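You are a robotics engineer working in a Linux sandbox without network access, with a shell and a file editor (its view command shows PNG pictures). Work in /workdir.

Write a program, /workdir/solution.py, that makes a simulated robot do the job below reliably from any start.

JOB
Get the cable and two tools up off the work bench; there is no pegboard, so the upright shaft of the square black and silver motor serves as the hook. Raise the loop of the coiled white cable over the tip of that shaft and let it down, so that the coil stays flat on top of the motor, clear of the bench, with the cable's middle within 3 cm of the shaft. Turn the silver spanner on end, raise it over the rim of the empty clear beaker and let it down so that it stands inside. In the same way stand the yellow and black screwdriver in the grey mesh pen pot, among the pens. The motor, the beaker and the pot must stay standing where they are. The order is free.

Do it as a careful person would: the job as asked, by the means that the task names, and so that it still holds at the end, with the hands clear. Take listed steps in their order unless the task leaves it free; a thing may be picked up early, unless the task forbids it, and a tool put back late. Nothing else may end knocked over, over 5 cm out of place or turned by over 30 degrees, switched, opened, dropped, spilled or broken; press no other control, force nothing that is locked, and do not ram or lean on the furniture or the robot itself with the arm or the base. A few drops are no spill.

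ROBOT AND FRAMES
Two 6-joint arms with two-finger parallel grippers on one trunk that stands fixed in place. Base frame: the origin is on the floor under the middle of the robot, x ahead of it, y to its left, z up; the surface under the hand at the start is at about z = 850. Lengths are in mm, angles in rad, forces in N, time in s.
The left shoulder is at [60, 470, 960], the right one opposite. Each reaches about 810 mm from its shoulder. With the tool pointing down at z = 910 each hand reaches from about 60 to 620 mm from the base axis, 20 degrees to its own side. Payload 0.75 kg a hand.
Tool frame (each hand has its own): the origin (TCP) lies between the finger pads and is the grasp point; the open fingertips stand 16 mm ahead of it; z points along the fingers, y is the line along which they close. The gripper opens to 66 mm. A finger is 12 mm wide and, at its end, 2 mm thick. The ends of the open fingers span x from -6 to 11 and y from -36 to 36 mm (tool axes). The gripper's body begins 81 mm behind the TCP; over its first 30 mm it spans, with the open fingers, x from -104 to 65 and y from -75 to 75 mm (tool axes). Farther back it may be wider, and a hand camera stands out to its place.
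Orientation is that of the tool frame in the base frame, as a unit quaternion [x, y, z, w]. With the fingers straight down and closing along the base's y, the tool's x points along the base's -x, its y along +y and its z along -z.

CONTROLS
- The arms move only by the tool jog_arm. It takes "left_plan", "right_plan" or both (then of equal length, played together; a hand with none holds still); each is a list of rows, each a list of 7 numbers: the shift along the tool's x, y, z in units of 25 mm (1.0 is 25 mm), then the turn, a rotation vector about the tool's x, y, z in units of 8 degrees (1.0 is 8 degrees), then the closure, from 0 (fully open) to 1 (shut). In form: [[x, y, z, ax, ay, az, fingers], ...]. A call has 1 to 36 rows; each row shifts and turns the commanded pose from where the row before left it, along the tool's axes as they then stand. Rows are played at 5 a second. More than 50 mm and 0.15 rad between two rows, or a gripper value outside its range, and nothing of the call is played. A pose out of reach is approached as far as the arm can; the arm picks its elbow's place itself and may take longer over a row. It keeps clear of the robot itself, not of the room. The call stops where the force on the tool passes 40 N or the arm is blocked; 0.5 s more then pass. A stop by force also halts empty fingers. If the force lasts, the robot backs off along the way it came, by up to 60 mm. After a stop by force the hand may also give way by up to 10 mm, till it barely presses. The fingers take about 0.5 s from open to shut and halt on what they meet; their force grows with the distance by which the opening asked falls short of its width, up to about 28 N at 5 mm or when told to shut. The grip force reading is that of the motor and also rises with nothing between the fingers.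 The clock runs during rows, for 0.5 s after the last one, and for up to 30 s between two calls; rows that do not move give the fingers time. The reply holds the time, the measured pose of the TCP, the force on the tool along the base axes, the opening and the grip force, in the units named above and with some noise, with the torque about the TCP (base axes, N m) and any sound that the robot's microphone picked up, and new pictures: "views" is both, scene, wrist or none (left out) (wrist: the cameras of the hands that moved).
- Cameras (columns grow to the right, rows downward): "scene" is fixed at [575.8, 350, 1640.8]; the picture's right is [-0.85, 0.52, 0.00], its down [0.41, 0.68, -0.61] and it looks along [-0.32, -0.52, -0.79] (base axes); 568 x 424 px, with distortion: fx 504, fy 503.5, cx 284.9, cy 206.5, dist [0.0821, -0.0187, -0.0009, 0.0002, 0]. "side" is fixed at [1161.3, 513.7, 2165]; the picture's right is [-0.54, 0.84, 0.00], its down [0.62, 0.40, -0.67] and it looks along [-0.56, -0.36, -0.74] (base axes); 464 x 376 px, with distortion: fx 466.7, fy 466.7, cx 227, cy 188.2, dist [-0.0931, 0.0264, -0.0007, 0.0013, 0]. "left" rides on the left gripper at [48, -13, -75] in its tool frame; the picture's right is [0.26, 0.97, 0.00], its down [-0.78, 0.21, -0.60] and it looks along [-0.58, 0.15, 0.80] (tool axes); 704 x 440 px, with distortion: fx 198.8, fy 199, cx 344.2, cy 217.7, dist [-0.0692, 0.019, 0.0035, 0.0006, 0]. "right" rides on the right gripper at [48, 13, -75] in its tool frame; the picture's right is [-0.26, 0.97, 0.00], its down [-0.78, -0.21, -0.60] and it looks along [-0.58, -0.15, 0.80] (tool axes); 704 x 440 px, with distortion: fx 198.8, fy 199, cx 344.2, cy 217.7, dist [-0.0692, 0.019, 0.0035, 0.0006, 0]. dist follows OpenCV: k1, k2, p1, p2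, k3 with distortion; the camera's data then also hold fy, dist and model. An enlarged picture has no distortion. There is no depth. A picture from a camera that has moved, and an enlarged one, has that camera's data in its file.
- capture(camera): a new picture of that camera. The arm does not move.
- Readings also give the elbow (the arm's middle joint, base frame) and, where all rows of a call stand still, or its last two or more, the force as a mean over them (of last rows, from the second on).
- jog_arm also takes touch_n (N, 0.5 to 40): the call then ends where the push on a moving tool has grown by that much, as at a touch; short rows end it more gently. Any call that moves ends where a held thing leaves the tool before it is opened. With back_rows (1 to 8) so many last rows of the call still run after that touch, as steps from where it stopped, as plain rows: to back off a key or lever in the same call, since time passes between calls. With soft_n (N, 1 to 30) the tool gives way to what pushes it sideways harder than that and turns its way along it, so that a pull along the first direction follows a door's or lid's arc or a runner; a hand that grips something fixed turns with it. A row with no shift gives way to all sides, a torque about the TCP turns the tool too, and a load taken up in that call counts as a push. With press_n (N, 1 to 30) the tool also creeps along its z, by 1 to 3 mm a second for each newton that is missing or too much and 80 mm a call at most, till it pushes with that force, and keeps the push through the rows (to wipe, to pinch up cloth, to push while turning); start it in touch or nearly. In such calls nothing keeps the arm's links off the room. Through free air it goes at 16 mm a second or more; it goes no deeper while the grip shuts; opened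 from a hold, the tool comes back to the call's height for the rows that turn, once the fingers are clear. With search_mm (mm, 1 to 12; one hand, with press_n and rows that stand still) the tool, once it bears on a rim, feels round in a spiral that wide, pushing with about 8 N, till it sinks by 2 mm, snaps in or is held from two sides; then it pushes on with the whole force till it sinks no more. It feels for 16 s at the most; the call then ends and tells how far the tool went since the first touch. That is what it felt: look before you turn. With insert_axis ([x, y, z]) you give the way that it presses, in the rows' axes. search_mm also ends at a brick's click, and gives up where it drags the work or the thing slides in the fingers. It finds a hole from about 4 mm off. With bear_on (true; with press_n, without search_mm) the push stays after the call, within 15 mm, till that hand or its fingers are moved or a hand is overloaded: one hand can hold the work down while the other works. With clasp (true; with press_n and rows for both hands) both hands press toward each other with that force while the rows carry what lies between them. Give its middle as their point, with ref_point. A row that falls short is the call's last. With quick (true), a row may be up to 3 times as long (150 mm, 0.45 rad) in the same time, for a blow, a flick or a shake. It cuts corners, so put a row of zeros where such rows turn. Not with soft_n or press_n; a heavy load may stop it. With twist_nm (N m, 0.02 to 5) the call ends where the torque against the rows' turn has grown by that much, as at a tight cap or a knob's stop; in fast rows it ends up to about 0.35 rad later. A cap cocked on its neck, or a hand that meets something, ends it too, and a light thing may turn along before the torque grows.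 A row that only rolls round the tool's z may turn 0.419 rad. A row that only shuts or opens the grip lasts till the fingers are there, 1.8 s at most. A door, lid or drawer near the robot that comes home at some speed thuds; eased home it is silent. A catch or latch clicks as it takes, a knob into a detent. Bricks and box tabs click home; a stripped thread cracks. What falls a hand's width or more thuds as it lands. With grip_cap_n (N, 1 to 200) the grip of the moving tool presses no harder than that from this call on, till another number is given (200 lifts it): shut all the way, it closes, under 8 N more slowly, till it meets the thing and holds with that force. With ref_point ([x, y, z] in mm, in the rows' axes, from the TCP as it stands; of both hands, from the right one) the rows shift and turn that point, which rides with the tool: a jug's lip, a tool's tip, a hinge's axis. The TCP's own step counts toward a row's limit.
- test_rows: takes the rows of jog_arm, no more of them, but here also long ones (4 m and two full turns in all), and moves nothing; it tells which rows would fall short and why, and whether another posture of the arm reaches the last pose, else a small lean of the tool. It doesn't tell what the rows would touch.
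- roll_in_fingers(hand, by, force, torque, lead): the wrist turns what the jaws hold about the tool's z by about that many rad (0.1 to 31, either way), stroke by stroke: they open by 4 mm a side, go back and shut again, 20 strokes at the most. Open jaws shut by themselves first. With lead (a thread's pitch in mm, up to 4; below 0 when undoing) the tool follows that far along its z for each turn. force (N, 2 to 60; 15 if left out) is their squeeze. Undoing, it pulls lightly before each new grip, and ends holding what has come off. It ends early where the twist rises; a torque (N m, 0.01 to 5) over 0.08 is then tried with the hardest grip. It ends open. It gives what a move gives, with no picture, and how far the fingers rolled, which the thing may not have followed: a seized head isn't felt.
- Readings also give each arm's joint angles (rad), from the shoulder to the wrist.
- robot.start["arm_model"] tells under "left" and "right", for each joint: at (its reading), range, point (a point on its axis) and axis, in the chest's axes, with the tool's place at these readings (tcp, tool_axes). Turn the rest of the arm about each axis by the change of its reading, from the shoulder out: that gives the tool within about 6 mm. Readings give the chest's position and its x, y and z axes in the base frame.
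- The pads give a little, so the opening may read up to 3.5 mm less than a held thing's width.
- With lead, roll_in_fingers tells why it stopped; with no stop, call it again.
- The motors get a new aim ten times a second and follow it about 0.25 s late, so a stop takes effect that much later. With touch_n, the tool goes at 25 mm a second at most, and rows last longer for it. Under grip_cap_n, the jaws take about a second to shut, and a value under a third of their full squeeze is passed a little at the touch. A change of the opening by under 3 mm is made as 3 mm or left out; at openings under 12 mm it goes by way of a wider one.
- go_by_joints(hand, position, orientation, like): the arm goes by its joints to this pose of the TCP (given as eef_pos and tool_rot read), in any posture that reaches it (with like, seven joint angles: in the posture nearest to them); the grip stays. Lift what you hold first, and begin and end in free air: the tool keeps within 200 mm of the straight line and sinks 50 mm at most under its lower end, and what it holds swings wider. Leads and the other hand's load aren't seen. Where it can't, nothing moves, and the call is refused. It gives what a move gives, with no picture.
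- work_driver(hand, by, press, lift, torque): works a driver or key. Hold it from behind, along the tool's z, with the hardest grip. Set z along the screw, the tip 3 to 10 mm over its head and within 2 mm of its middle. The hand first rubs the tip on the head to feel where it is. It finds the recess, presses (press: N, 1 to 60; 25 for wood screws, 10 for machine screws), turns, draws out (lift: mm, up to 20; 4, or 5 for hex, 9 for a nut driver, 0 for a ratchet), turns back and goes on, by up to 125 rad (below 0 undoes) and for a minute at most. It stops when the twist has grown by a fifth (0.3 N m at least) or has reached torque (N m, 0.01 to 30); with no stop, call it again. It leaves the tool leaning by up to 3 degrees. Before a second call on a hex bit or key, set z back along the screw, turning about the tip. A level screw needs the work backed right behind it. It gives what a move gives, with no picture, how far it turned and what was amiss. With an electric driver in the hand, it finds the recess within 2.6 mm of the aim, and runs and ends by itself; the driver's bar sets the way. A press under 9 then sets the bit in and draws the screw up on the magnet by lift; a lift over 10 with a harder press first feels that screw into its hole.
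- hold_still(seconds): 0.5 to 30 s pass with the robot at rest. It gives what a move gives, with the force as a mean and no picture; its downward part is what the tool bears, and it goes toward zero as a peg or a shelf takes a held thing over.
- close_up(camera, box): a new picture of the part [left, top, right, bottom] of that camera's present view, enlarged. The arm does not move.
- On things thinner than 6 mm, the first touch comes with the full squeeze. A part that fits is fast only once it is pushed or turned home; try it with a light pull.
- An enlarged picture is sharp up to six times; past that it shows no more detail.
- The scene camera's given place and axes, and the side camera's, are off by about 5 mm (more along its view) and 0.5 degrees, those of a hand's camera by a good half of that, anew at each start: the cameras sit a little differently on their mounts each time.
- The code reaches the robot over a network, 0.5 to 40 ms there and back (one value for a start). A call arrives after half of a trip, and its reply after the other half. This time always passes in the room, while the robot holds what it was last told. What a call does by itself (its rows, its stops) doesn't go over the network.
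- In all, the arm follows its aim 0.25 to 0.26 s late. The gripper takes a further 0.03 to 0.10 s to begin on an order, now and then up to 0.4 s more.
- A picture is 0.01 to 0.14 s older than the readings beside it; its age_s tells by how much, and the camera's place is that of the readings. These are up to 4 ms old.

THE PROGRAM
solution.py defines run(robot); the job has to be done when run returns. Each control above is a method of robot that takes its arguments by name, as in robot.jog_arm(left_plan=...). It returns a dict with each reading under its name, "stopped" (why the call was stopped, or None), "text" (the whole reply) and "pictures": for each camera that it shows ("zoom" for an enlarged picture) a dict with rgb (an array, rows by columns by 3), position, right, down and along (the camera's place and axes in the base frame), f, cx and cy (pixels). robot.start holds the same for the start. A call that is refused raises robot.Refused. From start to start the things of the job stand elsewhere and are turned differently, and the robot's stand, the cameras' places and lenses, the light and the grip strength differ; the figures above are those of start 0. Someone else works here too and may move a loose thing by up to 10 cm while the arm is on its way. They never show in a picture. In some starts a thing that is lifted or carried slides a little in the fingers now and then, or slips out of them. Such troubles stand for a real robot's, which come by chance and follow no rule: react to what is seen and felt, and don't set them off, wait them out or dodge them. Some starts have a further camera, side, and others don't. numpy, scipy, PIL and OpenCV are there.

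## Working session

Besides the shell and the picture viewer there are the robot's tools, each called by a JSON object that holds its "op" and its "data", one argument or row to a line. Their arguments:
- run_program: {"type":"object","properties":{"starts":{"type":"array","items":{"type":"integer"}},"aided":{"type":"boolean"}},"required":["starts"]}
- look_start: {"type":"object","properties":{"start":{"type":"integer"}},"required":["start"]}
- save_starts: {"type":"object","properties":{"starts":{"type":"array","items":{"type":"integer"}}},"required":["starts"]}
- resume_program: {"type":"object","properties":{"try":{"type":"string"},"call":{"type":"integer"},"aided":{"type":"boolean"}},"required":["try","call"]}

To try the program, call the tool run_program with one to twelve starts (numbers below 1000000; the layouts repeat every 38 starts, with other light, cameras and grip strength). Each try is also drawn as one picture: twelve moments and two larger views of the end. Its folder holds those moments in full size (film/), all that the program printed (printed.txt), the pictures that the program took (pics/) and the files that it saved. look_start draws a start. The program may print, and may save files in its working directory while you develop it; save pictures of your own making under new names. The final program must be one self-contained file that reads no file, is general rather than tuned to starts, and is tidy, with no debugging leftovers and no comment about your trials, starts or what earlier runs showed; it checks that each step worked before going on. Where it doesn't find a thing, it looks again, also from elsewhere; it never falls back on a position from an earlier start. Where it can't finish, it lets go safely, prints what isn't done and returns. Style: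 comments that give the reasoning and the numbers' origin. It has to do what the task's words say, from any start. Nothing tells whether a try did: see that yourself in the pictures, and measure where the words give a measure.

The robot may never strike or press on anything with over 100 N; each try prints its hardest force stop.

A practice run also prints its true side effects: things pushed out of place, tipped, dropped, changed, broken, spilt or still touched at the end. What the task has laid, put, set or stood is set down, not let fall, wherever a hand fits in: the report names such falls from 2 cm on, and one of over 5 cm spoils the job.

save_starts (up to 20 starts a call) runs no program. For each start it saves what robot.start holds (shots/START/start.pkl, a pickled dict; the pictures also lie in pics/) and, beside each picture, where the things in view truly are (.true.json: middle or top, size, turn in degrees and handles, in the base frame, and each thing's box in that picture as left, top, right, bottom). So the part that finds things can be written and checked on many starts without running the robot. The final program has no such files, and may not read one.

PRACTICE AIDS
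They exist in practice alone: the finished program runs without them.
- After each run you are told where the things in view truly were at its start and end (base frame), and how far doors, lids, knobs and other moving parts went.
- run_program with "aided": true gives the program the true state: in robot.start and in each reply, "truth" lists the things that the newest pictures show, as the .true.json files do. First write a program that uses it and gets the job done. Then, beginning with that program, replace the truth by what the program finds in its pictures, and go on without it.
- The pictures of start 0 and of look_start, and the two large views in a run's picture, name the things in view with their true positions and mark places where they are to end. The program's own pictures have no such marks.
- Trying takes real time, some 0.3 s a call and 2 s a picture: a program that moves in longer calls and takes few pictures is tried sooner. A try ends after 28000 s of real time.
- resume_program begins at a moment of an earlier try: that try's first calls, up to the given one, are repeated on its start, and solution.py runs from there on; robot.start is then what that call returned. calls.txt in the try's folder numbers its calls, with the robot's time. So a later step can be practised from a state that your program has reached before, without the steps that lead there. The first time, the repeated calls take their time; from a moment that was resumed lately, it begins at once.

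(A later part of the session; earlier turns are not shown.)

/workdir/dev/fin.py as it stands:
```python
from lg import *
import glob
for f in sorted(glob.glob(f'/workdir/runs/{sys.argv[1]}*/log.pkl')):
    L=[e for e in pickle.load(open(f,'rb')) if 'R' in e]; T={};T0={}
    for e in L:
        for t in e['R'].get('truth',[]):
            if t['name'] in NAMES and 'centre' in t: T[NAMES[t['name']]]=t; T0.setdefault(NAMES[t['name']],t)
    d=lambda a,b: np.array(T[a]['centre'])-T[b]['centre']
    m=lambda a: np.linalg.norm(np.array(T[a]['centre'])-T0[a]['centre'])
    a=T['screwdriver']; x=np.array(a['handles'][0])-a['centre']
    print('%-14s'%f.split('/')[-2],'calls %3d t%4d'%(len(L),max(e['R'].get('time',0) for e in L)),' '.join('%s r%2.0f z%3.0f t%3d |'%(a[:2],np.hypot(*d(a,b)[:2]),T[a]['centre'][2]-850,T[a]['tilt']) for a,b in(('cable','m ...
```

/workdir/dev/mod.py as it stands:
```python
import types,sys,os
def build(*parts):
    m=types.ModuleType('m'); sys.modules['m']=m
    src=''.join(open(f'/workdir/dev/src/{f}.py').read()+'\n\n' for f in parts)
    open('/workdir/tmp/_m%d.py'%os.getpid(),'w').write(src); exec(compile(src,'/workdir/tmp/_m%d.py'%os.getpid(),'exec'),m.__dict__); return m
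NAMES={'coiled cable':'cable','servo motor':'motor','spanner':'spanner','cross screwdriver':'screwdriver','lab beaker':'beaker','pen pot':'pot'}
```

{"op": "run_program", "data": {
  "starts": [138,200,260,271,243,218,225,251,272,228],
  "aided": true
}}

```text
start 138: the program ran to its end; ended at 591 s after 311 calls; force stops 0; side effects: none; picture: runs/030_start138/film.png
truly, at the start (base frame, mm): coiled cable middle [250.0, 32.0, 857.0], turned -90.0 degrees; servo motor middle [338.0, -103.0, 897.0], turned -137.0 degrees; spanner middle [306.0, -260.0, 854.0], turned 94.0 degrees; beaker top [410.0, -289.0, 854.0], turned 101.0 degrees; cross screwdriver middle [412.0, 196.0, 865.0], turned -91.0 degrees; ballpoint pen middle [358.0, 58.0, 924.0], turned 169.0 degrees; ballpoint pen middle [348.0, 11.0, 924.0], turned 168.0 degrees; ballpoint pen middle [395.0, 26.0, 924.0], turned 169.0 degrees; pen pot middle [367.0, 32.0, 899.0], turned 169.0 degrees; lab beaker middle [410.0, -291.0, 897.0], turned 101.0 degrees; wooden ball middle [552.0, 48.0, 879.0], turned -90.0 degrees; blue ball middle [552.0, 124.0, 882.0], turned -90.0 degrees; turntable switch middle [522.0, -230.0, 905.0], turned to -25.0 degrees (shut -25.0, open 25.0); red ball middle [552.0, 200.0, 884.0], turned -90.0 degrees; speed dial middle [528.0, -380.0, 910.0], turned to -50.0 degrees (shut -50.0, open 50.0); ball tray middle [590.0, 124.0, 863.0], turned -90.0 degrees
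truly, at the end (base frame, mm): coiled cable middle [359.0, -103.0, 927.0], turned 1.0 degrees; servo motor middle [338.0, -103.0, 897.0], turned -137.0 degrees; spanner middle [425.0, -278.0, 929.0], turned -139.0 degrees; beaker top [410.0, -289.0, 854.0], turned 101.0 degrees; cross screwdriver middle [370.0, 14.0, 943.0], turned 91.0 degrees; pen pot top [367.0, 32.0, 854.0], turned 169.0 degrees; lab beaker middle [410.0, -291.0, 897.0], turned 101.0 degrees; ballpoint pen middle [358.0, 59.0, 924.0], turned 169.0 degrees; ballpoint pen middle [348.0, 11.0, 924.0], turned 168.0 degrees; ballpoint pen middle [395.0, 26.0, 924.0], turned 169.0 degrees; pen pot middle [367.0, 32.0, 899.0], turned 169.0 degrees; bead jar middle [290.0, 630.0, 901.0], turned -90.0 degrees; turntable switch middle [522.0, -230.0, 905.0], turned to -25.0 degrees (shut -25.0, open 25.0); speed dial middle [528.0, -380.0, 910.0], turned to -50.0 degrees (shut -50.0, open 50.0); hex key middle [360.0, -551.0, 853.0], turned -90.0 degrees; red ball middle [552.0, 200.0, 884.0], turned -90.0 degrees
truly, parts that move: turntable switch turns from -25 (shut) to 25 (open) degrees: -25 at the start, -25 to -25 on the way, -25 at the end; speed dial turns from -50 (shut) to 50 (open) degrees: -50 at the start, -50 to -50 on the way, -50 at the end; reset button slides from 0 (shut) to 4 (open) mm: -0 at the start, -0 to -0 on the way, -0 at the end; grey bench drawer slides from 0 (shut) to 330 (open) mm: 0 at the start, 0 to 0 on the way, 0 at the end; roll timer switch turns from -25 (shut) to 25 (open) degrees: -25 at the start, -25 to -25 on the way, -25 at the end; touch meter switch turns from -25 (shut) to 25 (open) degrees: 25 at the start, 25 to 25 on the way, 25 at the end; turntable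 platter turns from 0 (shut) to 360 (open) degrees: 0 at the start, 0 to 0 on the way, 0 at the end; zero button slides from 0 (shut) to 4 (open) mm: -0 at the start, -0 to -0 on the way, -0 at the end
Setback: the hand cannot bring the spanner to its place as it holds it.
Setback: the hand cannot bring the spanner to its place as it holds it.
Setback: the hand cannot bring the spanner to its place as it holds it.
Setback: the spanner is not between the fingers.
The cable is in its place at the motor.
The spanner is in its place at the beaker.
The screwdriver is in its place at the pot.

start 200: the program ran to its end; ended at 279 s after 160 calls; force stops 0; side effects: none; picture: runs/030_start200/film.png
truly, at the start (base frame, mm): coiled cable middle [251.0, -50.0, 857.0], turned -90.0 degrees; servo motor middle [479.0, -109.0, 897.0], turned -80.0 degrees; spanner middle [304.0, -268.0, 854.0], turned -95.0 degrees; beaker top [388.0, -207.0, 854.0], turned -84.0 degrees; cross screwdriver middle [280.0, 304.0, 865.0], turned -124.0 degrees; pen pot top [378.0, 98.0, 854.0], turned -9.0 degrees; ballpoint pen middle [350.0, 102.0, 924.0], turned -9.0 degrees; ballpoint pen middle [388.0, 72.0, 924.0], turned -8.0 degrees; ballpoint pen middle [396.0, 120.0, 924.0], turned -9.0 degrees; pen pot middle [378.0, 98.0, 899.0], turned -9.0 degrees; lab beaker middle [388.0, -205.0, 897.0], turned -84.0 degrees; wooden ball middle [517.0, 99.0, 879.0], turned -90.0 degrees; blue ball middle [517.0, 175.0, 882.0], turned -90.0 degrees; red ball middle [517.0, 251.0, 884.0], turned -90.0 degrees; turntable switch middle [522.0, -230.0, 905.0], turned to -25.0 degrees (shut -25.0, open 25.0); ball tray middle [555.0, 175.0, 863.0], turned -90.0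 degrees
truly, at the end (base frame, mm): coiled cable middle [480.0, -98.0, 927.0], turned 105.0 degrees; servo motor middle [479.0, -109.0, 897.0], turned -80.0 degrees; spanner middle [406.0, -213.0, 929.0], turned 153.0 degrees; beaker top [387.0, -206.0, 854.0], turned -84.0 degrees; cross screwdriver middle [360.0, 88.0, 945.0], turned 92.0 degrees; pen pot top [378.0, 101.0, 854.0], turned -10.0 degrees; lab beaker middle [387.0, -205.0, 897.0], turned -84.0 degrees; ballpoint pen middle [351.0, 106.0, 924.0], turned -10.0 degrees; ballpoint pen middle [372.0, 114.0, 915.0], turned -45.0 degrees; ballpoint pen middle [388.0, 75.0, 924.0], turned -9.0 degrees; hex key middle [325.0, -500.0, 853.0], turned -90.0 degrees; pen pot middle [378.0, 101.0, 899.0], turned -10.0 degrees; turntable switch middle [522.0, -230.0, 905.0], turned to -25.0 degrees (shut -25.0, open 25.0); speed dial middle [528.0, -380.0, 910.0], turned to -50.0 degrees (shut -50.0, open 50.0); red ball middle [517.0, 251.0, 884.0], turned -90.0 degrees; bead jar middle [290.0, 630.0, 901.0], turned -90.0 degrees
truly, parts that move: turntable switch turns from -25 (shut) to 25 (open) degrees: -25 at the start, -25 to -25 on the way, -25 at the end; speed dial turns from -50 (shut) to 50 (open) degrees: -50 at the start, -50 to -50 on the way, -50 at the end; roll timer switch turns from -25 (shut) to 25 (open) degrees: -25 at the start, -25 to -25 on the way, -25 at the end; grey bench drawer slides from 0 (shut) to 330 (open) mm: 0 at the start, 0 to 0 on the way, 0 at the end; reset button slides from 0 (shut) to 4 (open) mm: -0 at the start, -0 to -0 on the way, -0 at the end; touch meter switch turns from -25 (shut) to 25 (open) degrees: 25 at the start, 25 to 25 on the way, 25 at the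 end; turntable platter turns from 0 (shut) to 360 (open) degrees: 0 at the start, 0 to 0 on the way, 0 at the end; bench scale tare button slides from 0 (shut) to 2 (open) mm: -0 at the start, -0 to -0 on the way, -0 at the end
Setback: the spanner is not between the fingers.
The cable is in its place at the motor.
The spanner is in its place at the beaker.
The screwdriver is in its place at the pot.

start 260: the program ran to its end; ended at 354 s after 213 calls; force stops 1, the hardest at 40 N; side effects: none; picture: runs/030_start260/film.png
truly, at the start (base frame, mm): coiled cable middle [293.0, -15.0, 857.0], turned -90.0 degrees; servo motor middle [402.0, -121.0, 897.0], turned 36.0 degrees; spanner middle [307.0, -223.0, 854.0], turned 97.0 degrees; beaker top [398.0, -278.0, 854.0], turned -82.0 degrees; cross screwdriver middle [304.0, 196.0, 865.0], turned 176.0 degrees; pen pot top [417.0, 9.0, 854.0], turned 2.0 degrees; ballpoint pen middle [389.0, 8.0, 924.0], turned 2.0 degrees; ballpoint pen middle [430.0, 34.0, 924.0], turned 2.0 degrees; lab beaker middle [398.0, -276.0, 897.0], turned -82.0 degrees; ballpoint pen middle [432.0, -15.0, 924.0], turned 3.0 degrees; pen pot middle [417.0, 9.0, 899.0], turned 2.0 degrees; turntable switch middle [522.0, -230.0, 905.0], turned to -25.0 degrees (shut -25.0, open 25.0); speed dial middle [528.0, -380.0, 910.0], turned to -50.0 degrees (shut -50.0, open 50.0); wooden ball middle [512.0, 99.0, 879.0], turned -90.0 degrees; blue ball middle [512.0, 175.0, 882.0], turned -90.0 degrees; hex key middle [320.0, -500.0, 853.0], turned -90.0 degrees
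truly, at the end (base frame, mm): coiled cable middle [398.0, -130.0, 927.0], turned -106.0 degrees; servo motor middle [402.0, -121.0, 897.0], turned 36.0 degrees; spanner middle [410.0, -292.0, 930.0], turned -51.0 degrees; cross screwdriver middle [411.0, 28.0, 944.0], turned -27.0 degrees; pen pot top [417.0, 9.0, 854.0], turned 2.0 degrees; lab beaker middle [398.0, -276.0, 897.0], turned -82.0 degrees; hex key middle [320.0, -500.0, 853.0], turned -90.0 degrees; jar lid middle [290.0, 630.0, 949.0], turned -90.0 degrees; red ball middle [512.0, 251.0, 884.0], turned -90.0 degrees; turntable switch middle [522.0, -230.0, 905.0], turned to -25.0 degrees (shut -25.0, open 25.0); bead jar middle [290.0, 630.0, 901.0], turned -90.0 degrees; ballpoint pen middle [389.0, 7.0, 924.0], turned 2.0 degrees; speed dial middle [528.0, -380.0, 910.0], turned to -50.0 degrees (shut -50.0, open 50.0); ballpoint pen middle [431.0, 33.0, 924.0], turned 2.0 degrees; bench scale tare button middle [514.0, 395.0, 869.0], slid to -0.0 (shut 0.0, open 2.0); blue ball middle [512.0, 175.0, 882.0], turned -90.0 degrees
truly, parts that move: turntable switch turns from -25 (shut) to 25 (open) degrees: -25 at the start, -25 to -25 on the way, -25 at the end; speed dial turns from -50 (shut) to 50 (open) degrees: -50 at the start, -50 to -50 on the way, -50 at the end; touch meter switch turns from -25 (shut) to 25 (open) degrees: 25 at the start, 25 to 25 on the way, 25 at the end; reset button slides from 0 (shut) to 4 (open) mm: -0 at the start, -0 to -0 on the way, -0 at the end; bench scale tare button slides from 0 (shut) to 2 (open) mm: -0 at the start, -0 to -0 on the way, -0 at the end; roll timer switch turns from -25 (shut) to 25 (open) degrees: -25 at the start, -25 to -25 on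 the way, -25 at the end; grey bench drawer slides from 0 (shut) to 330 (open) mm: 0 at the start, 0 to 0 on the way, 0 at the end; turntable platter turns from 0 (shut) to 360 (open) degrees: 0 at the start, 0 to 0 on the way, 0 at the end
Setback: the cable is not between the fingers.
Setback: the hand cannot bring the spanner to its place as it holds it.
Setback: the right arm was stopped in row 2 (right hand): the force on the tool passed its limit at 40 N (the readings are from after the stop); the commanded pose is now the measured one.
The cable is in its place at the motor.
The spanner is in its place at the beaker.
The screwdriver is in its place at the pot.

start 271: the program ran to its end; ended at 280 s after 158 calls; force stops 0; side effects: none; picture: runs/030_start271/film.png
truly, at the start (base frame, mm): coiled cable middle [337.0, 4.0, 857.0], turned -90.0 degrees; servo motor middle [355.0, -112.0, 897.0], turned 1.0 degrees; spanner middle [275.0, -165.0, 854.0], turned -104.0 degrees; beaker top [406.0, -212.0, 854.0], turned -106.0 degrees; cross screwdriver middle [257.0, 230.0, 865.0], turned -92.0 degrees; pen pot top [353.0, 186.0, 854.0], turned 0.0 degrees; ballpoint pen middle [325.0, 186.0, 924.0], turned 0.0 degrees; ballpoint pen middle [367.0, 162.0, 924.0], turned 0.0 degrees; ballpoint pen middle [367.0, 210.0, 924.0], turned -1.0 degrees; lab beaker middle [406.0, -210.0, 897.0], turned -106.0 degrees; pen pot middle [353.0, 186.0, 899.0], turned 0.0 degrees; turntable switch middle [522.0, -180.0, 905.0], turned to -25.0 degrees (shut -25.0, open 25.0); wooden ball middle [502.0, 149.0, 879.0], turned -90.0 degrees; speed dial middle [528.0, -330.0, 910.0], turned to -50.0 degrees (shut -50.0, open 50.0); blue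 ball middle [502.0, 225.0, 882.0], turned -90.0 degrees; red ball middle [502.0, 301.0, 884.0], turned -90.0 degrees
truly, at the end (base frame, mm): coiled cable middle [379.0, -103.0, 927.0], turned 29.0 degrees; servo motor middle [355.0, -112.0, 897.0], turned 1.0 degrees; spanner middle [414.0, -193.0, 929.0], turned 68.0 degrees; beaker top [406.0, -212.0, 854.0], turned -106.0 degrees; cross screwdriver middle [355.0, 201.0, 944.0], turned -104.0 degrees; ballpoint pen middle [325.0, 186.0, 924.0], turned 0.0 degrees; ballpoint pen middle [370.0, 197.0, 920.0], turned -92.0 degrees; ballpoint pen middle [368.0, 162.0, 924.0], turned 0.0 degrees; pen pot middle [353.0, 186.0, 899.0], turned 0.0 degrees; lab beaker middle [406.0, -210.0, 897.0], turned -106.0 degrees; hex key middle [310.0, -450.0, 853.0], turned -90.0 degrees; speed dial middle [528.0, -330.0, 910.0], turned to -50.0 degrees (shut -50.0, open 50.0); red ball middle [502.0, 301.0, 884.0], turned -90.0 degrees; blue ball middle [502.0, 225.0, 882.0], turned -90.0 degrees; turntable switch middle [522.0, -180.0, 905.0], turned to -25.0 degrees (shut -25.0, open 25.0); wooden ball middle [502.0, 149.0, 879.0], turned -90.0 degrees
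truly, parts that move: turntable switch turns from -25 (shut) to 25 (open) degrees: -25 at the start, -25 to -25 on the way, -25 at the end; speed dial turns from -50 (shut) to 50 (open) degrees: -50 at the start, -50 to -50 on the way, -50 at the end; reset button slides from 0 (shut) to 4 (open) mm: -0 at the start, -0 to -0 on the way, -0 at the end; roll timer switch turns from -25 (shut) to 25 (open) degrees: -25 at the start, -25 to -25 on the way, -25 at the end; bench scale tare button slides from 0 (shut) to 2 (open) mm: -0 at the start, -0 to -0 on the way, -0 at the end; turntable platter turns from 0 (shut) to 360 (open) degrees: 0 at the start, 0 to 0 on the way, 0 at the end; grey bench drawer slides from 0 (shut) to 330 (open) mm: 0 at the start, 0 to 0 on the way, 0 at the end
Setback: the cable is no longer under the hand.
The cable is in its place at the motor.
The spanner is in its place at the beaker.
The screwdriver is in its place at the pot.

start 243: the program ran to its end; ended at 400 s after 257 calls; force stops 0; side effects: none; picture: runs/030_start243/film.png
truly, at the start (base frame, mm): coiled cable middle [374.0, -152.0, 857.0], turned -90.0 degrees; servo motor middle [539.0, -179.0, 897.0], turned 19.0 degrees; spanner middle [296.0, -190.0, 854.0], turned 94.0 degrees; beaker top [397.0, -377.0, 854.0], turned 4.0 degrees; cross screwdriver middle [416.0, 258.0, 865.0], turned 168.0 degrees; pen pot top [489.0, -46.0, 854.0], turned -71.0 degrees; lab beaker middle [395.0, -377.0, 897.0], turned 4.0 degrees; ballpoint pen middle [480.0, -19.0, 924.0], turned -71.0 degrees; ballpoint pen middle [471.0, -68.0, 924.0], turned -70.0 degrees; pen pot middle [489.0, -46.0, 899.0], turned -71.0 degrees; ballpoint pen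 middle [516.0, -52.0, 924.0], turned -71.0 degrees; turntable switch middle [572.0, -230.0, 905.0], turned to -25.0 degrees (shut -25.0, open 25.0); speed dial middle [578.0, -380.0, 910.0], turned to -50.0 degrees (shut -50.0, open 50.0); hex key middle [410.0, -535.0, 853.0], turned -90.0 degrees; wooden ball middle [602.0, 64.0, 879.0], turned -90.0 degrees; touch meter switch middle [583.0, -522.0, 910.0], turned to 25.0 degrees (shut -25.0, open 25.0)
truly, at the end (base frame, mm): coiled cable middle [535.0, -187.0, 927.0], turned -132.0 degrees; servo motor middle [539.0, -179.0, 897.0], turned 19.0 degrees; spanner middle [389.0, -392.0, 930.0], turned -110.0 degrees; beaker top [397.0, -377.0, 854.0], turned 4.0 degrees; cross screwdriver middle [475.0, -37.0, 946.0], turned 25.0 degrees; pen pot top [492.0, -45.0, 854.0], turned -72.0 degrees; lab beaker middle [395.0, -377.0, 897.0], turned 4.0 degrees; ballpoint pen middle [473.0, -66.0, 924.0], turned -72.0 degrees; hex key middle [410.0, -535.0, 853.0], turned -90.0 degrees; turntable switch middle [572.0, -230.0, 905.0], turned to -25.0 degrees (shut -25.0, open 25.0)
truly, parts that move: turntable switch turns from -25 (shut) to 25 (open) degrees: -25 at the start, -25 to -25 on the way, -25 at the end; speed dial turns from -50 (shut) to 50 (open) degrees: -50 at the start, -50 to -50 on the way, -50 at the end; touch meter switch turns from -25 (shut) to 25 (open) degrees: 25 at the start, 25 to 25 on the way, 25 at the end; reset button slides from 0 (shut) to 4 (open) mm: -0 at the start, -0 to -0 on the way, -0 at the end; roll timer switch turns from -25 (shut) to 25 (open) degrees: -25 at the start, -25 to -25 on the way, -25 at the end; turntable platter turns from 0 (shut) to 360 (open)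 degrees: 0 at the start, 0 to 0 on the way, 0 at the end; bench scale tare button slides from 0 (shut) to 2 (open) mm: -0 at the start, -0 to -0 on the way, -0 at the end; grey bench drawer slides from 0 (shut) to 330 (open) mm: 0 at the start, 0 to 0 on the way, 0 at the end
Setback: the right arm was stopped in row 7 (right hand): the held thing left the tool; the commanded pose is now the measured one.
Setback: the right arm was stopped in row 11 (right hand): the held thing left the tool; the commanded pose is now the measured one.
Setback: the right arm was stopped in row 9 (right hand): the held thing left the tool; the commanded pose is now the measured one.
Setback: the spanner is not between the fingers.
The cable is in its place at the motor.
The spanner is in its place at the beaker.
The screwdriver is in its place at the pot.

start 218: the program ran to its end; ended at 255 s after 147 calls; force stops 0; side effects: none; picture: runs/030_start218/film.png
truly, at the start (base frame, mm): coiled cable middle [252.0, -6.0, 857.0], turned -90.0 degrees; servo motor middle [500.0, -141.0, 897.0], turned 152.0 degrees; spanner middle [249.0, -312.0, 854.0], turned 85.0 degrees; beaker top [407.0, -244.0, 854.0], turned 100.0 degrees; cross screwdriver middle [325.0, 178.0, 865.0], turned -17.0 degrees; pen pot top [355.0, -65.0, 854.0], turned 11.0 degrees; ballpoint pen middle [364.0, -39.0, 924.0], turned 11.0 degrees; lab beaker middle [407.0, -246.0, 897.0], turned 100.0 degrees; ballpoint pen middle [327.0, -71.0, 924.0], turned 11.0 degrees; ballpoint pen middle [374.0, -86.0, 924.0], turned 12.0 degrees; turntable switch middle [522.0, -230.0, 905.0], turned to -25.0 degrees (shut -25.0, open 25.0); pen pot middle [355.0, -65.0, 899.0], turned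 11.0 degrees; speed dial middle [528.0, -380.0, 910.0], turned to -50.0 degrees (shut -50.0, open 50.0); wooden ball middle [487.0, 99.0, 879.0], turned -90.0 degrees; blue ball middle [487.0, 175.0, 882.0], turned -90.0 degrees; turntable platter middle [675.0, -318.0, 906.0], turned to 0.0 degrees (shut 0.0, open 360.0)
truly, at the end (base frame, mm): coiled cable middle [498.0, -129.0, 927.0], turned 122.0 degrees; servo motor middle [500.0, -141.0, 897.0], turned 152.0 degrees; spanner middle [390.0, -234.0, 930.0], turned 148.0 degrees; beaker top [407.0, -244.0, 854.0], turned 99.0 degrees; cross screwdriver middle [341.0, -62.0, 944.0], turned -2.0 degrees; pen pot top [355.0, -65.0, 854.0], turned 12.0 degrees; lab beaker middle [407.0, -246.0, 897.0], turned 99.0 degrees; ballpoint pen middle [338.0, -79.0, 921.0], turned 55.0 degrees; ballpoint pen middle [374.0, -86.0, 924.0], turned 12.0 degrees; hex key middle [295.0, -500.0, 853.0], turned -90.0 degrees; pen pot middle [355.0, -65.0, 899.0], turned 12.0 degrees; ballpoint pen middle [364.0, -39.0, 924.0], turned 11.0 degrees; jar lid middle [290.0, 630.0, 949.0], turned -90.0 degrees; red ball middle [487.0, 251.0, 884.0], turned -90.0 degrees; turntable switch middle [522.0, -230.0, 905.0], turned to -25.0 degrees (shut -25.0, open 25.0); blue ball middle [487.0, 175.0, 882.0], turned -90.0 degrees
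truly, parts that move: turntable switch turns from -25 (shut) to 25 (open) degrees: -25 at the start, -25 to -25 on the way, -25 at the end; speed dial turns from -50 (shut) to 50 (open) degrees: -50 at the start, -50 to -50 on the way, -50 at the end; turntable platter turns from 0 (shut) to 360 (open) degrees: 0 at the start, 0 to 0 on the way, 0 at the end; reset button slides from 0 (shut) to 4 (open) mm: -0 at the start, -0 to -0 on the way, -0 at the end; grey bench drawer slides from 0 (shut) to 330 (open) mm: 0 at the start, 0 to 0 on the way, 0 at the end; roll timer switch turns from -25 (shut) to 25 (open) degrees: -25 at the start, -25 to -25 on the way, -25 at the end; touch meter switch turns from -25 (shut) to 25 (open) degrees: 25 at the start, 25 to 25 on the way, 25 at the end
The cable is in its place at the motor.
The spanner is in its place at the beaker.
The screwdriver is in its place at the pot.

start 225: the program ran to its end; ended at 224 s after 136 calls; force stops 0; side effects: none; picture: runs/030_start225/film.png
truly, at the start (base frame, mm): coiled cable middle [303.0, -69.0, 857.0], turned -90.0 degrees; servo motor middle [471.0, -84.0, 897.0], turned 146.0 degrees; spanner middle [305.0, -264.0, 854.0], turned 88.0 degrees; beaker top [411.0, -189.0, 854.0], turned -144.0 degrees; cross screwdriver middle [354.0, 205.0, 865.0], turned 23.0 degrees; pen pot top [346.0, 49.0, 854.0], turned 100.0 degrees; ballpoint pen middle [320.0, 59.0, 924.0], turned 99.0 degrees; ballpoint pen middle [367.0, 67.0, 924.0], turned 100.0 degrees; ballpoint pen middle [351.0, 21.0, 924.0], turned 100.0 degrees; pen pot middle [346.0, 49.0, 899.0], turned 100.0 degrees; lab beaker middle [412.0, -188.0, 897.0], turned -144.0 degrees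; wooden ball middle [519.0, 99.0, 879.0], turned -90.0 degrees; blue ball middle [519.0, 175.0, 882.0], turned -90.0 degrees; red ball middle [519.0, 251.0, 884.0], turned -90.0 degrees; ball tray middle [557.0, 175.0, 863.0], turned -90.0 degrees; turntable switch middle [572.0, -230.0, 905.0], turned to -25.0 degrees (shut -25.0, open 25.0)
truly, at the end (base frame, mm): coiled cable middle [461.0, -79.0, 927.0], turned 167.0 degrees; servo motor middle [471.0, -85.0, 897.0], turned 147.0 degrees; spanner middle [428.0, -178.0, 928.0], turned -140.0 degrees; beaker top [412.0, -189.0, 854.0], turned -145.0 degrees; cross screwdriver middle [362.0, 58.0, 941.0], turned -169.0 degrees; pen pot top [345.0, 49.0, 854.0], turned 100.0 degrees; ballpoint pen middle [318.0, 47.0, 923.0], turned 104.0 degrees; lab beaker middle [413.0, -188.0, 897.0], turned -145.0 degrees; ballpoint pen middle [362.0, 64.0, 921.0], turned 119.0 degrees; pen pot middle [345.0, 49.0, 899.0], turned 100.0 degrees; ballpoint pen middle [350.0, 21.0, 924.0], turned 100.0 degrees; hex key middle [327.0, -500.0, 853.0], turned -90.0 degrees; jar lid middle [340.0, 630.0, 949.0], turned -90.0 degrees; red ball middle [519.0, 251.0, 884.0], turned -90.0 degrees; blue ball middle [519.0, 175.0, 882.0], turned -90.0 degrees; bead jar middle [340.0, 630.0, 901.0], turned -90.0 degrees
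truly, parts that move: turntable switch turns from -25 (shut) to 25 (open) degrees: -25 at the start, -25 to -25 on the way, -25 at the end; reset button slides from 0 (shut) to 4 (open) mm: -0 at the start, -0 to -0 on the way, -0 at the end; roll timer switch turns from -25 (shut) to 25 (open) degrees: -25 at the start, -25 to -25 on the way, -25 at the end; grey bench drawer slides from 0 (shut) to 330 (open) mm: 0 at the start, 0 to 0 on the way, 0 at the end; turntable platter turns from 0 (shut) to 360 (open) degrees: 0 at the start, 0 to 0 on the way, 0 at the end; speed dial turns from -50 (shut) to 50 (open) degrees: -50 at the start, -50 to -50 on the way, -50 at the end
The cable is in its place at the motor.
The spanner is in its place at the beaker.
The screwdriver is in its place at the pot.

start 251: the program ran to its end; ended at 277 s after 158 calls; force stops 0; side effects: none; picture: runs/030_start251/film.png
truly, at the start (base frame, mm): coiled cable middle [319.0, 0.0, 857.0], turned -90.0 degrees; servo motor middle [416.0, -72.0, 897.0], turned 43.0 degrees; spanner middle [274.0, -292.0, 854.0], turned 111.0 degrees; beaker top [383.0, -344.0, 854.0], turned 93.0 degrees; cross screwdriver middle [308.0, 333.0, 865.0], turned -107.0 degrees; pen pot top [426.0, 207.0, 854.0], turned 121.0 degrees; ballpoint pen middle [398.0, 207.0, 924.0], turned 120.0 degrees; ballpoint pen middle [440.0, 183.0, 924.0], turned 121.0 degrees; ballpoint pen middle [440.0, 231.0, 924.0], turned 121.0 degrees; pen pot middle [426.0, 207.0, 899.0], turned 121.0 degrees; wooden ball middle [552.0, 145.0, 879.0], turned -90.0 degrees; lab beaker middle [383.0, -346.0, 897.0], turned 93.0 degrees; turntable switch middle [522.0, -230.0, 905.0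], turned to -25.0 degrees (shut -25.0, open 25.0); blue ball middle [552.0, 221.0, 882.0], turned -90.0 degrees; red ball middle [552.0, 297.0, 884.0], turned -90.0 degrees; ball tray middle [590.0, 221.0, 863.0], turned -90.0 degrees
truly, at the end (base frame, mm): coiled cable middle [412.0, -81.0, 927.0], turned -104.0 degrees; servo motor middle [416.0, -72.0, 897.0], turned 43.0 degrees; spanner middle [399.0, -354.0, 930.0], turned -33.0 degrees; beaker top [382.0, -344.0, 854.0], turned 93.0 degrees; cross screwdriver middle [411.0, 201.0, 944.0], turned -97.0 degrees; pen pot top [421.0, 184.0, 854.0], turned 124.0 degrees; ballpoint pen middle [393.0, 183.0, 924.0], turned 124.0 degrees; lab beaker middle [383.0, -345.0, 897.0], turned 93.0 degrees; ballpoint pen middle [434.0, 210.0, 924.0], turned 124.0 degrees; ballpoint pen middle [438.0, 162.0, 924.0], turned 124.0 degrees; pen pot middle [421.0, 184.0, 899.0], turned 124.0 degrees; hex key middle [360.0, -454.0, 853.0], turned -90.0 degrees; jar lid middle [290.0, 630.0, 949.0], turned -90.0 degrees; turntable switch middle [522.0, -230.0, 905.0], turned to -25.0 degrees (shut -25.0, open 25.0); bead jar middle [290.0, 630.0, 901.0], turned -90.0 degrees; speed dial middle [528.0, -380.0, 910.0], turned to -50.0 degrees (shut -50.0, open 50.0)
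truly, parts that move: turntable switch turns from -25 (shut) to 25 (open) degrees: -25 at the start, -25 to -25 on the way, -25 at the end; bench scale tare button slides from 0 (shut) to 2 (open) mm: -0 at the start, -0 to -0 on the way, -0 at the end; speed dial turns from -50 (shut) to 50 (open) degrees: -50 at the start, -50 to -50 on the way, -50 at the end; roll timer switch turns from -25 (shut) to 25 (open) degrees: -25 at the start, -25 to -25 on the way, -25 at the end; reset button slides from 0 (shut) to 4 (open) mm: -0 at the start, -0 to -0 on the way, -0 at the end; grey bench drawer slides from 0 (shut) to 330 (open) mm: 0 at the start, 0 to 0 on the way, 0 at the end; touch meter switch turns from -25 (shut) to 25 (open) degrees: 25 at the start, 25 to 25 on the way, 25 at the end; zero button slides from 0 (shut) to 4 (open) mm: -0 at the start, -0 to -0 on the way, -0 at the end
Setback: the cable is no longer under the hand.
The cable is in its place at the motor.
The spanner is in its place at the beaker.
The screwdriver is in its place at the pot.

start 272: the program ran to its end; ended at 322 s after 190 calls; force stops 0; side effects: none; picture: runs/030_start272/film.png
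truly, at the start (base frame, mm): coiled cable middle [252.0, -47.0, 857.0], turned -90.0 degrees; servo motor middle [425.0, -121.0, 897.0], turned -48.0 degrees; spanner middle [276.0, -224.0, 854.0], turned 84.0 degrees; beaker top [402.0, -278.0, 854.0], turned -3.0 degrees; cross screwdriver middle [305.0, 217.0, 865.0], turned 110.0 degrees; pen pot top [346.0, 45.0, 854.0], turned 92.0 degrees; ballpoint pen middle [322.0, 59.0, 924.0], turned 91.0 degrees; ballpoint pen middle [347.0, 17.0, 924.0], turned 92.0 degrees; ballpoint pen middle [370.0, 60.0, 924.0], turned 92.0 degrees; pen pot middle [346.0, 45.0, 899.0], turned 92.0 degrees; lab beaker middle [400.0, -278.0, 897.0], turned -3.0 degrees; wooden ball middle [470.0, 99.0, 879.0], turned -90.0 degrees; turntable switch middle [522.0, -230.0, 905.0], turned to -25.0 degrees (shut -25.0, open 25.0); blue ball middle [470.0, 175.0, 882.0], turned -90.0 degrees; speed dial middle [528.0, -380.0, 910.0], turned to -50.0 degrees (shut -50.0, open 50.0); red ball middle [470.0, 251.0, 884.0], turned -90.0 degrees
truly, at the end (base frame, mm): coiled cable middle [416.0, -114.0, 927.0], turned 165.0 degrees; servo motor middle [425.0, -121.0, 897.0], turned -48.0 degrees; spanner middle [401.0, -296.0, 929.0], turned 85.0 degrees; beaker top [403.0, -277.0, 854.0], turned -2.0 degrees; cross screwdriver middle [333.0, 62.0, 940.0], turned -55.0 degrees; pen pot top [346.0, 45.0, 854.0], turned 92.0 degrees; lab beaker middle [401.0, -277.0, 897.0], turned -2.0 degrees; ballpoint pen middle [322.0, 55.0, 923.0], turned 92.0 degrees; hex key middle [278.0, -500.0, 853.0], turned -90.0 degrees; ballpoint pen middle [370.0, 60.0, 924.0], turned 92.0 degrees; red ball middle [470.0, 251.0, 884.0], turned -90.0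 degrees; ballpoint pen middle [347.0, 17.0, 924.0], turned 92.0 degrees; pen pot middle [346.0, 45.0, 899.0], turned 92.0 degrees; jar lid middle [290.0, 630.0, 949.0], turned -90.0 degrees; blue ball middle [470.0, 175.0, 882.0], turned -90.0 degrees; turntable switch middle [522.0, -230.0, 905.0], turned to -25.0 degrees (shut -25.0, open 25.0)
truly, parts that move: turntable switch turns from -25 (shut) to 25 (open) degrees: -25 at the start, -25 to -25 on the way, -25 at the end; speed dial turns from -50 (shut) to 50 (open) degrees: -50 at the start, -50 to -50 on the way, -50 at the end; touch meter switch turns from -25 (shut) to 25 (open) degrees: 25 at the start, 25 to 25 on the way, 25 at the end; grey bench drawer slides from 0 (shut) to 330 (open) mm: 0 at the start, 0 to 0 on the way, 0 at the end; roll timer switch turns from -25 (shut) to 25 (open) degrees: -25 at the start, -25 to -25 on the way, -25 at the end; reset button slides from 0 (shut) to 4 (open) mm: -0 at the start, -0 to -0 on the way, -0 at the end; turntable platter turns from 0 (shut) to 360 (open) degrees: 0 at the start, 0 to 0 on the way, 0 at the end
Setback: the cable is not between the fingers.
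Setback: the right arm was stopped in row 9 (right hand): the held thing left the tool; the commanded pose is now the measured one.
The cable is in its place at the motor.
The spanner is in its place at the beaker.
The screwdriver is in its place at the pot.

start 228: the program ran to its end; ended at 247 s after 153 calls; force stops 0; side effects: none; picture: runs/030_start228/film.png
truly, at the start (base frame, mm): coiled cable middle [397.0, -96.0, 857.0], turned -90.0 degrees; servo motor middle [537.0, -62.0, 897.0], turned 23.0 degrees; spanner middle [282.0, -282.0, 854.0], turned -150.0 degrees; cross screwdriver middle [297.0, 136.0, 865.0], turned 135.0 degrees; pen pot top [440.0, 101.0, 854.0], turned -90.0 degrees; ballpoint pen middle [416.0, 87.0, 924.0], turned -90.0 degrees; ballpoint pen middle [440.0, 129.0, 924.0], turned -90.0 degrees; ballpoint pen middle [464.0, 87.0, 924.0], turned -90.0 degrees; pen pot middle [440.0, 101.0, 899.0], turned -90.0 degrees; turntable switch middle [522.0, -230.0, 905.0], turned to -25.0 degrees (shut -25.0, open 25.0); lab beaker middle [520.0, -164.0, 897.0], turned 47.0 degrees; wooden ball middle [552.0, 130.0, 879.0], turned -90.0 degrees; blue ball middle [552.0, 206.0, 882.0], turned -90.0 degrees; speed dial middle [528.0, -380.0, 910.0], turned to -50.0 degrees (shut -50.0, open 50.0); reset button middle [630.0, -115.0, 899.0], slid to -0.0 (shut 0.0, open 4.0); roll timer switch middle [623.0, -45.0, 900.0], turned to -25.0 degrees (shut -25.0, open 25.0)
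truly, at the end (base frame, mm): coiled cable middle [525.0, -56.0, 927.0], turned 179.0 degrees; servo motor middle [537.0, -62.0, 897.0], turned 23.0 degrees; spanner middle [535.0, -175.0, 929.0], turned 144.0 degrees; beaker top [521.0, -163.0, 854.0], turned 47.0 degrees; cross screwdriver middle [448.0, 87.0, 944.0], turned 130.0 degrees; pen pot top [440.0, 101.0, 854.0], turned -90.0 degrees; ballpoint pen middle [439.0, 129.0, 924.0], turned -90.0 degrees; hex key middle [360.0, -469.0, 853.0], turned -90.0 degrees; ballpoint pen middle [416.0, 86.0, 924.0], turned -89.0 degrees; ballpoint pen middle [450.0, 119.0, 921.0], turned -96.0 degrees; jar lid middle [290.0, 630.0, 949.0], turned -90.0 degrees; pen pot middle [440.0, 101.0, 899.0], turned -90.0 degrees; turntable switch middle [522.0, -230.0, 905.0], turned to -25.0 degrees (shut -25.0, open 25.0); speed dial middle [528.0, -380.0, 910.0], turned to -50.0 degrees (shut -50.0, open 50.0); bead jar middle [290.0, 630.0, 901.0], turned -90.0 degrees; lab beaker middle [520.0, -164.0, 897.0], turned 47.0 degrees
truly, parts that move: turntable switch turns from -25 (shut) to 25 (open) degrees: -25 at the start, -25 to -25 on the way, -25 at the end; speed dial turns from -50 (shut) to 50 (open) degrees: -50 at the start, -50 to -50 on the way, -50 at the end; reset button slides from 0 (shut) to 4 (open) mm: -0 at the start, -0 to -0 on the way, -0 at the end; roll timer switch turns from -25 (shut) to 25 (open) degrees: -25 at the start, -25 to -25 on the way, -25 at the end; bench scale tare button slides from 0 (shut) to 2 (open) mm: -0 at the start, -0 to -0 on the way, -0 at the end; turntable platter turns from 0 (shut) to 360 (open) degrees: 0 at the start, 0 to 0 on the way, 0 at the end; touch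 meter switch turns from -25 (shut) to 25 (open) degrees: 25 at the start, 25 to 25 on the way, 25 at the end; grey bench drawer slides from 0 (shut) to 330 (open) mm: 0 at the start, 0 to 0 on the way, 0 at the end
Setback: the cable is no longer under the hand.
The cable is in its place at the motor.
The spanner is in its place at the beaker.
The screwdriver is in its place at the pot.
```

```bash
cd /workdir/dev; python fin.py 030; python lg.py 030_start271 0 75 q | cut -c1-260; echo; python lg.py 030_start138 0 45 q | cut -c1-260
```

```text
030_start138   calls 312 t 590 ca r21 z 77 t  0 | sp r20 z 79 t 58 | sc r18 z 93 t 88 | lean 30 foot -4.0 moved 0 0 0
030_start200   calls 161 t 277 ca r11 z 77 t  0 | sp r21 z 79 t 59 | sc r22 z 95 t 80 | lean 28 foot -5.0 moved 0 1 3
030_start218   calls 148 t 254 ca r12 z 77 t  0 | sp r21 z 80 t 58 | sc r14 z 94 t 63 | lean 34 foot -3.0 moved 0 0 0
030_start225   calls 137 t 223 ca r12 z 77 t  0 | sp r18 z 78 t 56 | sc r19 z 91 t108 | lean 29 foot -9.0 moved 1 1 1
030_start228   calls 154 t 245 ca r13 z 77 t  0 | sp r19 z 79 t 57 | sc r16 z 94 t 57 | lean 35 foot -1.0 moved 0 0 0
030_start243   calls 258 t 399 ca r 9 z 77 t  0 | sp r16 z 80 t 86 | sc r19 z 96 t 63 | lean 32 foot -2.0 moved 0 0 3
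030_start251   calls 159 t 275 ca r10 z 77 t  0 | sp r18 z 80 t 58 | sc r20 z 94 t 82 | lean 31 foot -4.0 moved 0 1 24
030_start260   calls 214 t 353 ca r10 z 77 t  0 | sp r20 z 80 t 58 | sc r20 z 94 t 74 | lean 31 foot -5.0 moved 0 0 0
030_start271   calls 159 t 279 ca r26 z 77 t  0 | sp r19 z 79 t 58 | sc r15 z 94 t 57 | lean 34 foot 0.0 moved 0 0 0
030_start272   calls 191 t 321 ca r11 z 77 t  0 | sp r19 z 79 t 58 | sc r21 z 90 t118 | lean 27 foot -8.0 moved 0 1 0
     # lookout cable True <335 25 856 az-93 el0> [[1.00 <327 24 856 az-95 el0>] [0.83 <332 23 856 az-103 el0>] [0.81 <322 23 856 az-90 el0>]] P <316 -5 1026 az-123 el-11>  TRUE [337   4 857] -90
     # hover cable 0.10 0.94 <335 25 856 az-95 el0> <334 19 856 az-97 el0> P <310 41 913 az-125 el-12> 0.51  TRUE [381  83 857] -95
     # print Setback: the cable is no longer under the hand. 
     # lookout cable True <380 104 856 az-97 el0> [[1.01 <376 98 856 az-101 el0>] [0.95 <372 98 856 az-97 el0>] [0.94 <376 101 856 az-101 el0>]] P <318 20 1023 az-126 el-31>  TRUE [381  83 857] -95
     # hover cable 0.91 0.94 <380 104 856 az-101 el0> <386 108 856 az-101 el0> P <400 80 924 az-131 el-32> 0.91  TRUE [381  83 857] -95
     # down cable 2.62 <399 80 867 az-131 el-32> <400 81 870 az-130 el-32>  TRUE [381  83 857] -95
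     # hover cable 0.69 0.72 <380 104 856 az-101 el0> <385 98 856 az-104 el0> P <400 81 867 az-130 el-32> 0.69  TRUE [381  83 857] -95
     # down cable -0.50 <398 79 867 az-134 el-31> <400 81 867 az-135 el-34>  TRUE [381  83 857] -95
     # hover cable 0.58 0.72 <380 104 856 az-104 el0> <386 106 856 az-107 el0> P <400 81 867 az-135 el-34> 0.58  TRUE [381  83 857] -95
     # shut cable 10.50 <395 80 867 az-135 el-34>  TRUE [381  80 857] -87
     # sight cable 0.39 0.83 1 <346 -111 977 az0 el0> <338 -115 977 az15 el-7> <352 -112 850 az1 el0> [P] False <366 -88 988 az-29 el-32>  TRUE [ 371 -108  971] 16
     # sight cable 0.40 0.67 1 <344 -115 973 az29 el0> <342 -117 973 az45 el-4> <352 -112 850 az1 el0> [P] False <350 -85 988 az-11 el-28>  TRUE [ 375 -103  971] 31
     # lowered cable 12.04 <344 -86 942 az-10 el-23> <343 -87 954 az-10 el-22>  TRUE [ 377 -104  938] 29
     # sight cable 0.65 1.00 2 <359 -111 926 az44 el1> <349 -114 926 az26 el10> <352 -112 850 az1 el0> [P P] True <357 -81 942 az-10 el-22>  TRUE [ 377 -104  938] 29
     # in place cable 0.79  TRUE [ 379 -103  927] 29
     # lookout spanner True <275 -160 854 az74 el0> [[0.80 <270 -152 854 az71 el0>] [0.57 <266 -162 854 az71 el0>] [0.51 <272 -140 854 az-110 el0>]] P <255 -223 1031 az74 el20>  TRUE [ 275 -165  854] -104

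     # lookout cable True <250 51 856 az-90 el0> [[0.91 <272 40 856 az-92 el0>] [0.83 <275 39 856 az-98 el0>] [0.72 <273 44 856 az-93 el0>]] P <222 29 1025 az-139 el-12>  TRUE [250  32 857] -90
     # hover cable 0.92 1.00 <250 51 856 az-92 el0> <240 57 856 az-92 el0> P <232 73 915 az-142 el-11> 0.92  TRUE [250  32 857] -90
     # down cable -0.11 <230 74 867 az-142 el-11> <231 75 867 az-142 el-12>  TRUE [250  32 857] -90
     # hover cable 0.69 0.78 <250 51 856 az-92 el0> <245 52 856 az-91 el0> P <231 75 867 az-142 el-12> 0.69  TRUE [250  32 857] -90
     # shut cable 12.00 <236 74 867 az-142 el-12>  TRUE [259  31 857] -84
     # sight cable 0.82 0.83 1 <325 -104 974 az-14 el0> <309 -102 974 az-6 el1> <334 -105 850 az42 el0> [P] False <298 -118 986 az-64 el-12>  TRUE [ 341 -102  981] -7
     # sight cable 0.69 0.89 1 <324 -106 970 az0 el0> <324 -104 970 az0 el2> <334 -105 850 az42 el0> [P] False <301 -125 985 az-59 el-6>  TRUE [ 355 -102  976] 1
     # lowered cable -3.99 <303 -126 941 az-58 el-7> <305 -124 938 az-58 el-7>  TRUE [ 360 -103  928] 1
     # in place cable 0.78  TRUE [ 359 -103  927] 1
```

```bash
cd /workdir/dev; cat trace.py; python lg.py 030_start251 90 170 q | cut -c1-260; python trace.py 030_start251 screwdriver,pot 100 160 | cut -c1-200
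```

```text
from lg import *
run,names=sys.argv[1],sys.argv[2].split(','); a,b=map(int,sys.argv[3:5]) if len(sys.argv)>3 else (0,999)
last=None
for e in pickle.load(open(f'/workdir/runs/{run}/log.pkl','rb')):
    if 'R' not in e or not a<=e['n']<=b: continue
    s=sorted('%s %s t%d y%d'%(t['name'][-6:],np.array(t['centre']).round().astype(int),t['tilt'],t['yaw']) for t in e['R'].get('truth',[]) if any(n in t['name'] for n in names) and 'centre' in t)
    key=[x.split(' y')[0] for x in s]
    if s and key!=last: print(e['n'],e['name'],' | '.join(s)); last=key
     # lowered spanner 0.31 <386 -351 965 az147 el-58> <388 -348 966 az147 el-59>  TRUE [ 397 -352  939] -31
     # sight spanner 1.26 1.60 2 <395 -354 938 az150 el-76> <395 -355 933 az131 el-76> <380 -349 850 az0 el0> [P P] True <388 -348 965 az147 el-59>  TRUE [ 397 -352  939] -31
     # in place cable 0.67  TRUE [412 -81 927] -104
     # in place spanner 0.82  TRUE [ 399 -354  930] -33
     # lookout screwdriver True <313 332 865 az-105 el0> [[0.99 <300 315 865 az-103 el0>] [0.89 <302 321 865 az-104 el0>] [0.79 <304 311 865 az-107 el0>]] P <313 332 1033 az-105 el0>  TRUE [308 333 865] -107
     # hover screwdriver 0.65 0.41 <313 332 865 az-103 el0> <322 346 865 az-104 el0> P <330 401 915 az-103 el0> 0.65  TRUE [308 333 865] -107
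     # down screwdriver 1.30 <331 401 866 az-104 el0> <331 401 867 az-104 el0>  TRUE [308 333 865] -107
     # hover screwdriver 0.49 0.31 <313 332 865 az-104 el0> <316 340 865 az-99 el0> P <331 401 866 az-104 el0> 0.48  TRUE [308 333 865] -107
     # down screwdriver -0.50 <325 402 866 az-99 el0> <332 400 866 az-100 el0>  TRUE [308 333 865] -107
     # hover screwdriver 0.41 0.27 <313 332 865 az-99 el0> <310 328 865 az-108 el0> P <332 400 866 az-100 el0> 0.41  TRUE [308 333 865] -107
     # shut screwdriver 30.40 <334 404 866 az-100 el0>  TRUE [308 333 866] -107
     # hand screwdriver 0.56 [  4 -16   4] 2 [P P] False <412 265 1176 az-104 el-68>  TRUE [ 422  233 1116] -72
     # sight screwdriver 1.39 1.76 2 <414 225 1114 az-92 el-69> <421 228 1116 az-55 el-72> <426 201 850 az57 el0> [P P] False <416 249 1180 az-104 el-68>  TRUE [ 422  233 1116] -72
     # hand screwdriver 0.50 [2 6 0] 2 [P P] False <416 267 1170 az-123 el-58>  TRUE [ 408  249 1105] -109
     # sight screwdriver 1.39 1.76 2 <409 246 1108 az-93 el-69> <410 245 1103 az-103 el-71> <426 201 850 az57 el0> [P P] False <418 273 1170 az-123 el-58>  TRUE [ 408  249 1105] -109
     # lowered screwdriver -7.69 <414 241 1016 az-115 el-57> <419 237 1009 az-113 el-56>  TRUE [411 194 947] -99
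     # sight screwdriver 0.82 1.76 2 <416 203 951 az-90 el-67> <414 189 955 az-90 el-64> <421 179 850 az61 el0> [P P] True <419 237 1016 az-113 el-56>  TRUE [411 194 947] -99
     # in place cable 0.67  TRUE [412 -81 927] -104
     # in place screwdriver 0.94  TRUE [411 201 944] -97
     # in place spanner 0.82  TRUE [ 399 -354  930] -33
     # print The cable is in its place at the motor. 
     # print The spanner is in its place at the beaker. 
     # print The screwdriver is in its place at the pot. 
100 close_up driver [308 333 865] t0 y-107 | en pot [426 207 899] t0 y121
130 jog_arm driver [308 333 866] t1 y-107 | en pot [426 207 899] t0 y121
131 jog_arm driver [309 339 967] t13 y-105 | en pot [426 207 899] t0 y121
132 jog_arm driver [ 420  238 1121] t91 y-72 | en pot [426 207 899] t0 y121
133 jog_arm driver [ 422  233 1116] t91 y-72 | en pot [426 207 899] t0 y121
136 jog_arm driver [ 408  249 1105] t79 y-109 | en pot [426 207 899] t0 y121
139 jog_arm driver [ 409  243 1114] t81 y-99 | en pot [426 207 899] t0 y121
140 jog_arm driver [ 408  234 1079] t82 y-98 | en pot [426 207 899] t0 y121
141 jog_arm driver [ 410  223 1042] t82 y-98 | en pot [426 207 899] t0 y121
142 jog_arm driver [ 410  213 1006] t82 y-99 | en pot [425 205 899] t0 y121
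143 jog_arm driver [411 203 971] t82 y-99 | en pot [423 195 899] t0 y123
144 jog_arm driver [411 194 948] t83 y-99 | en pot [421 185 899] t0 y124
145 jog_arm driver [411 194 947] t83 y-99 | en pot [421 184 899] t0 y124
148 jog_arm driver [411 201 944] t82 y-97 | en pot [421 184 899] t0 y124
```

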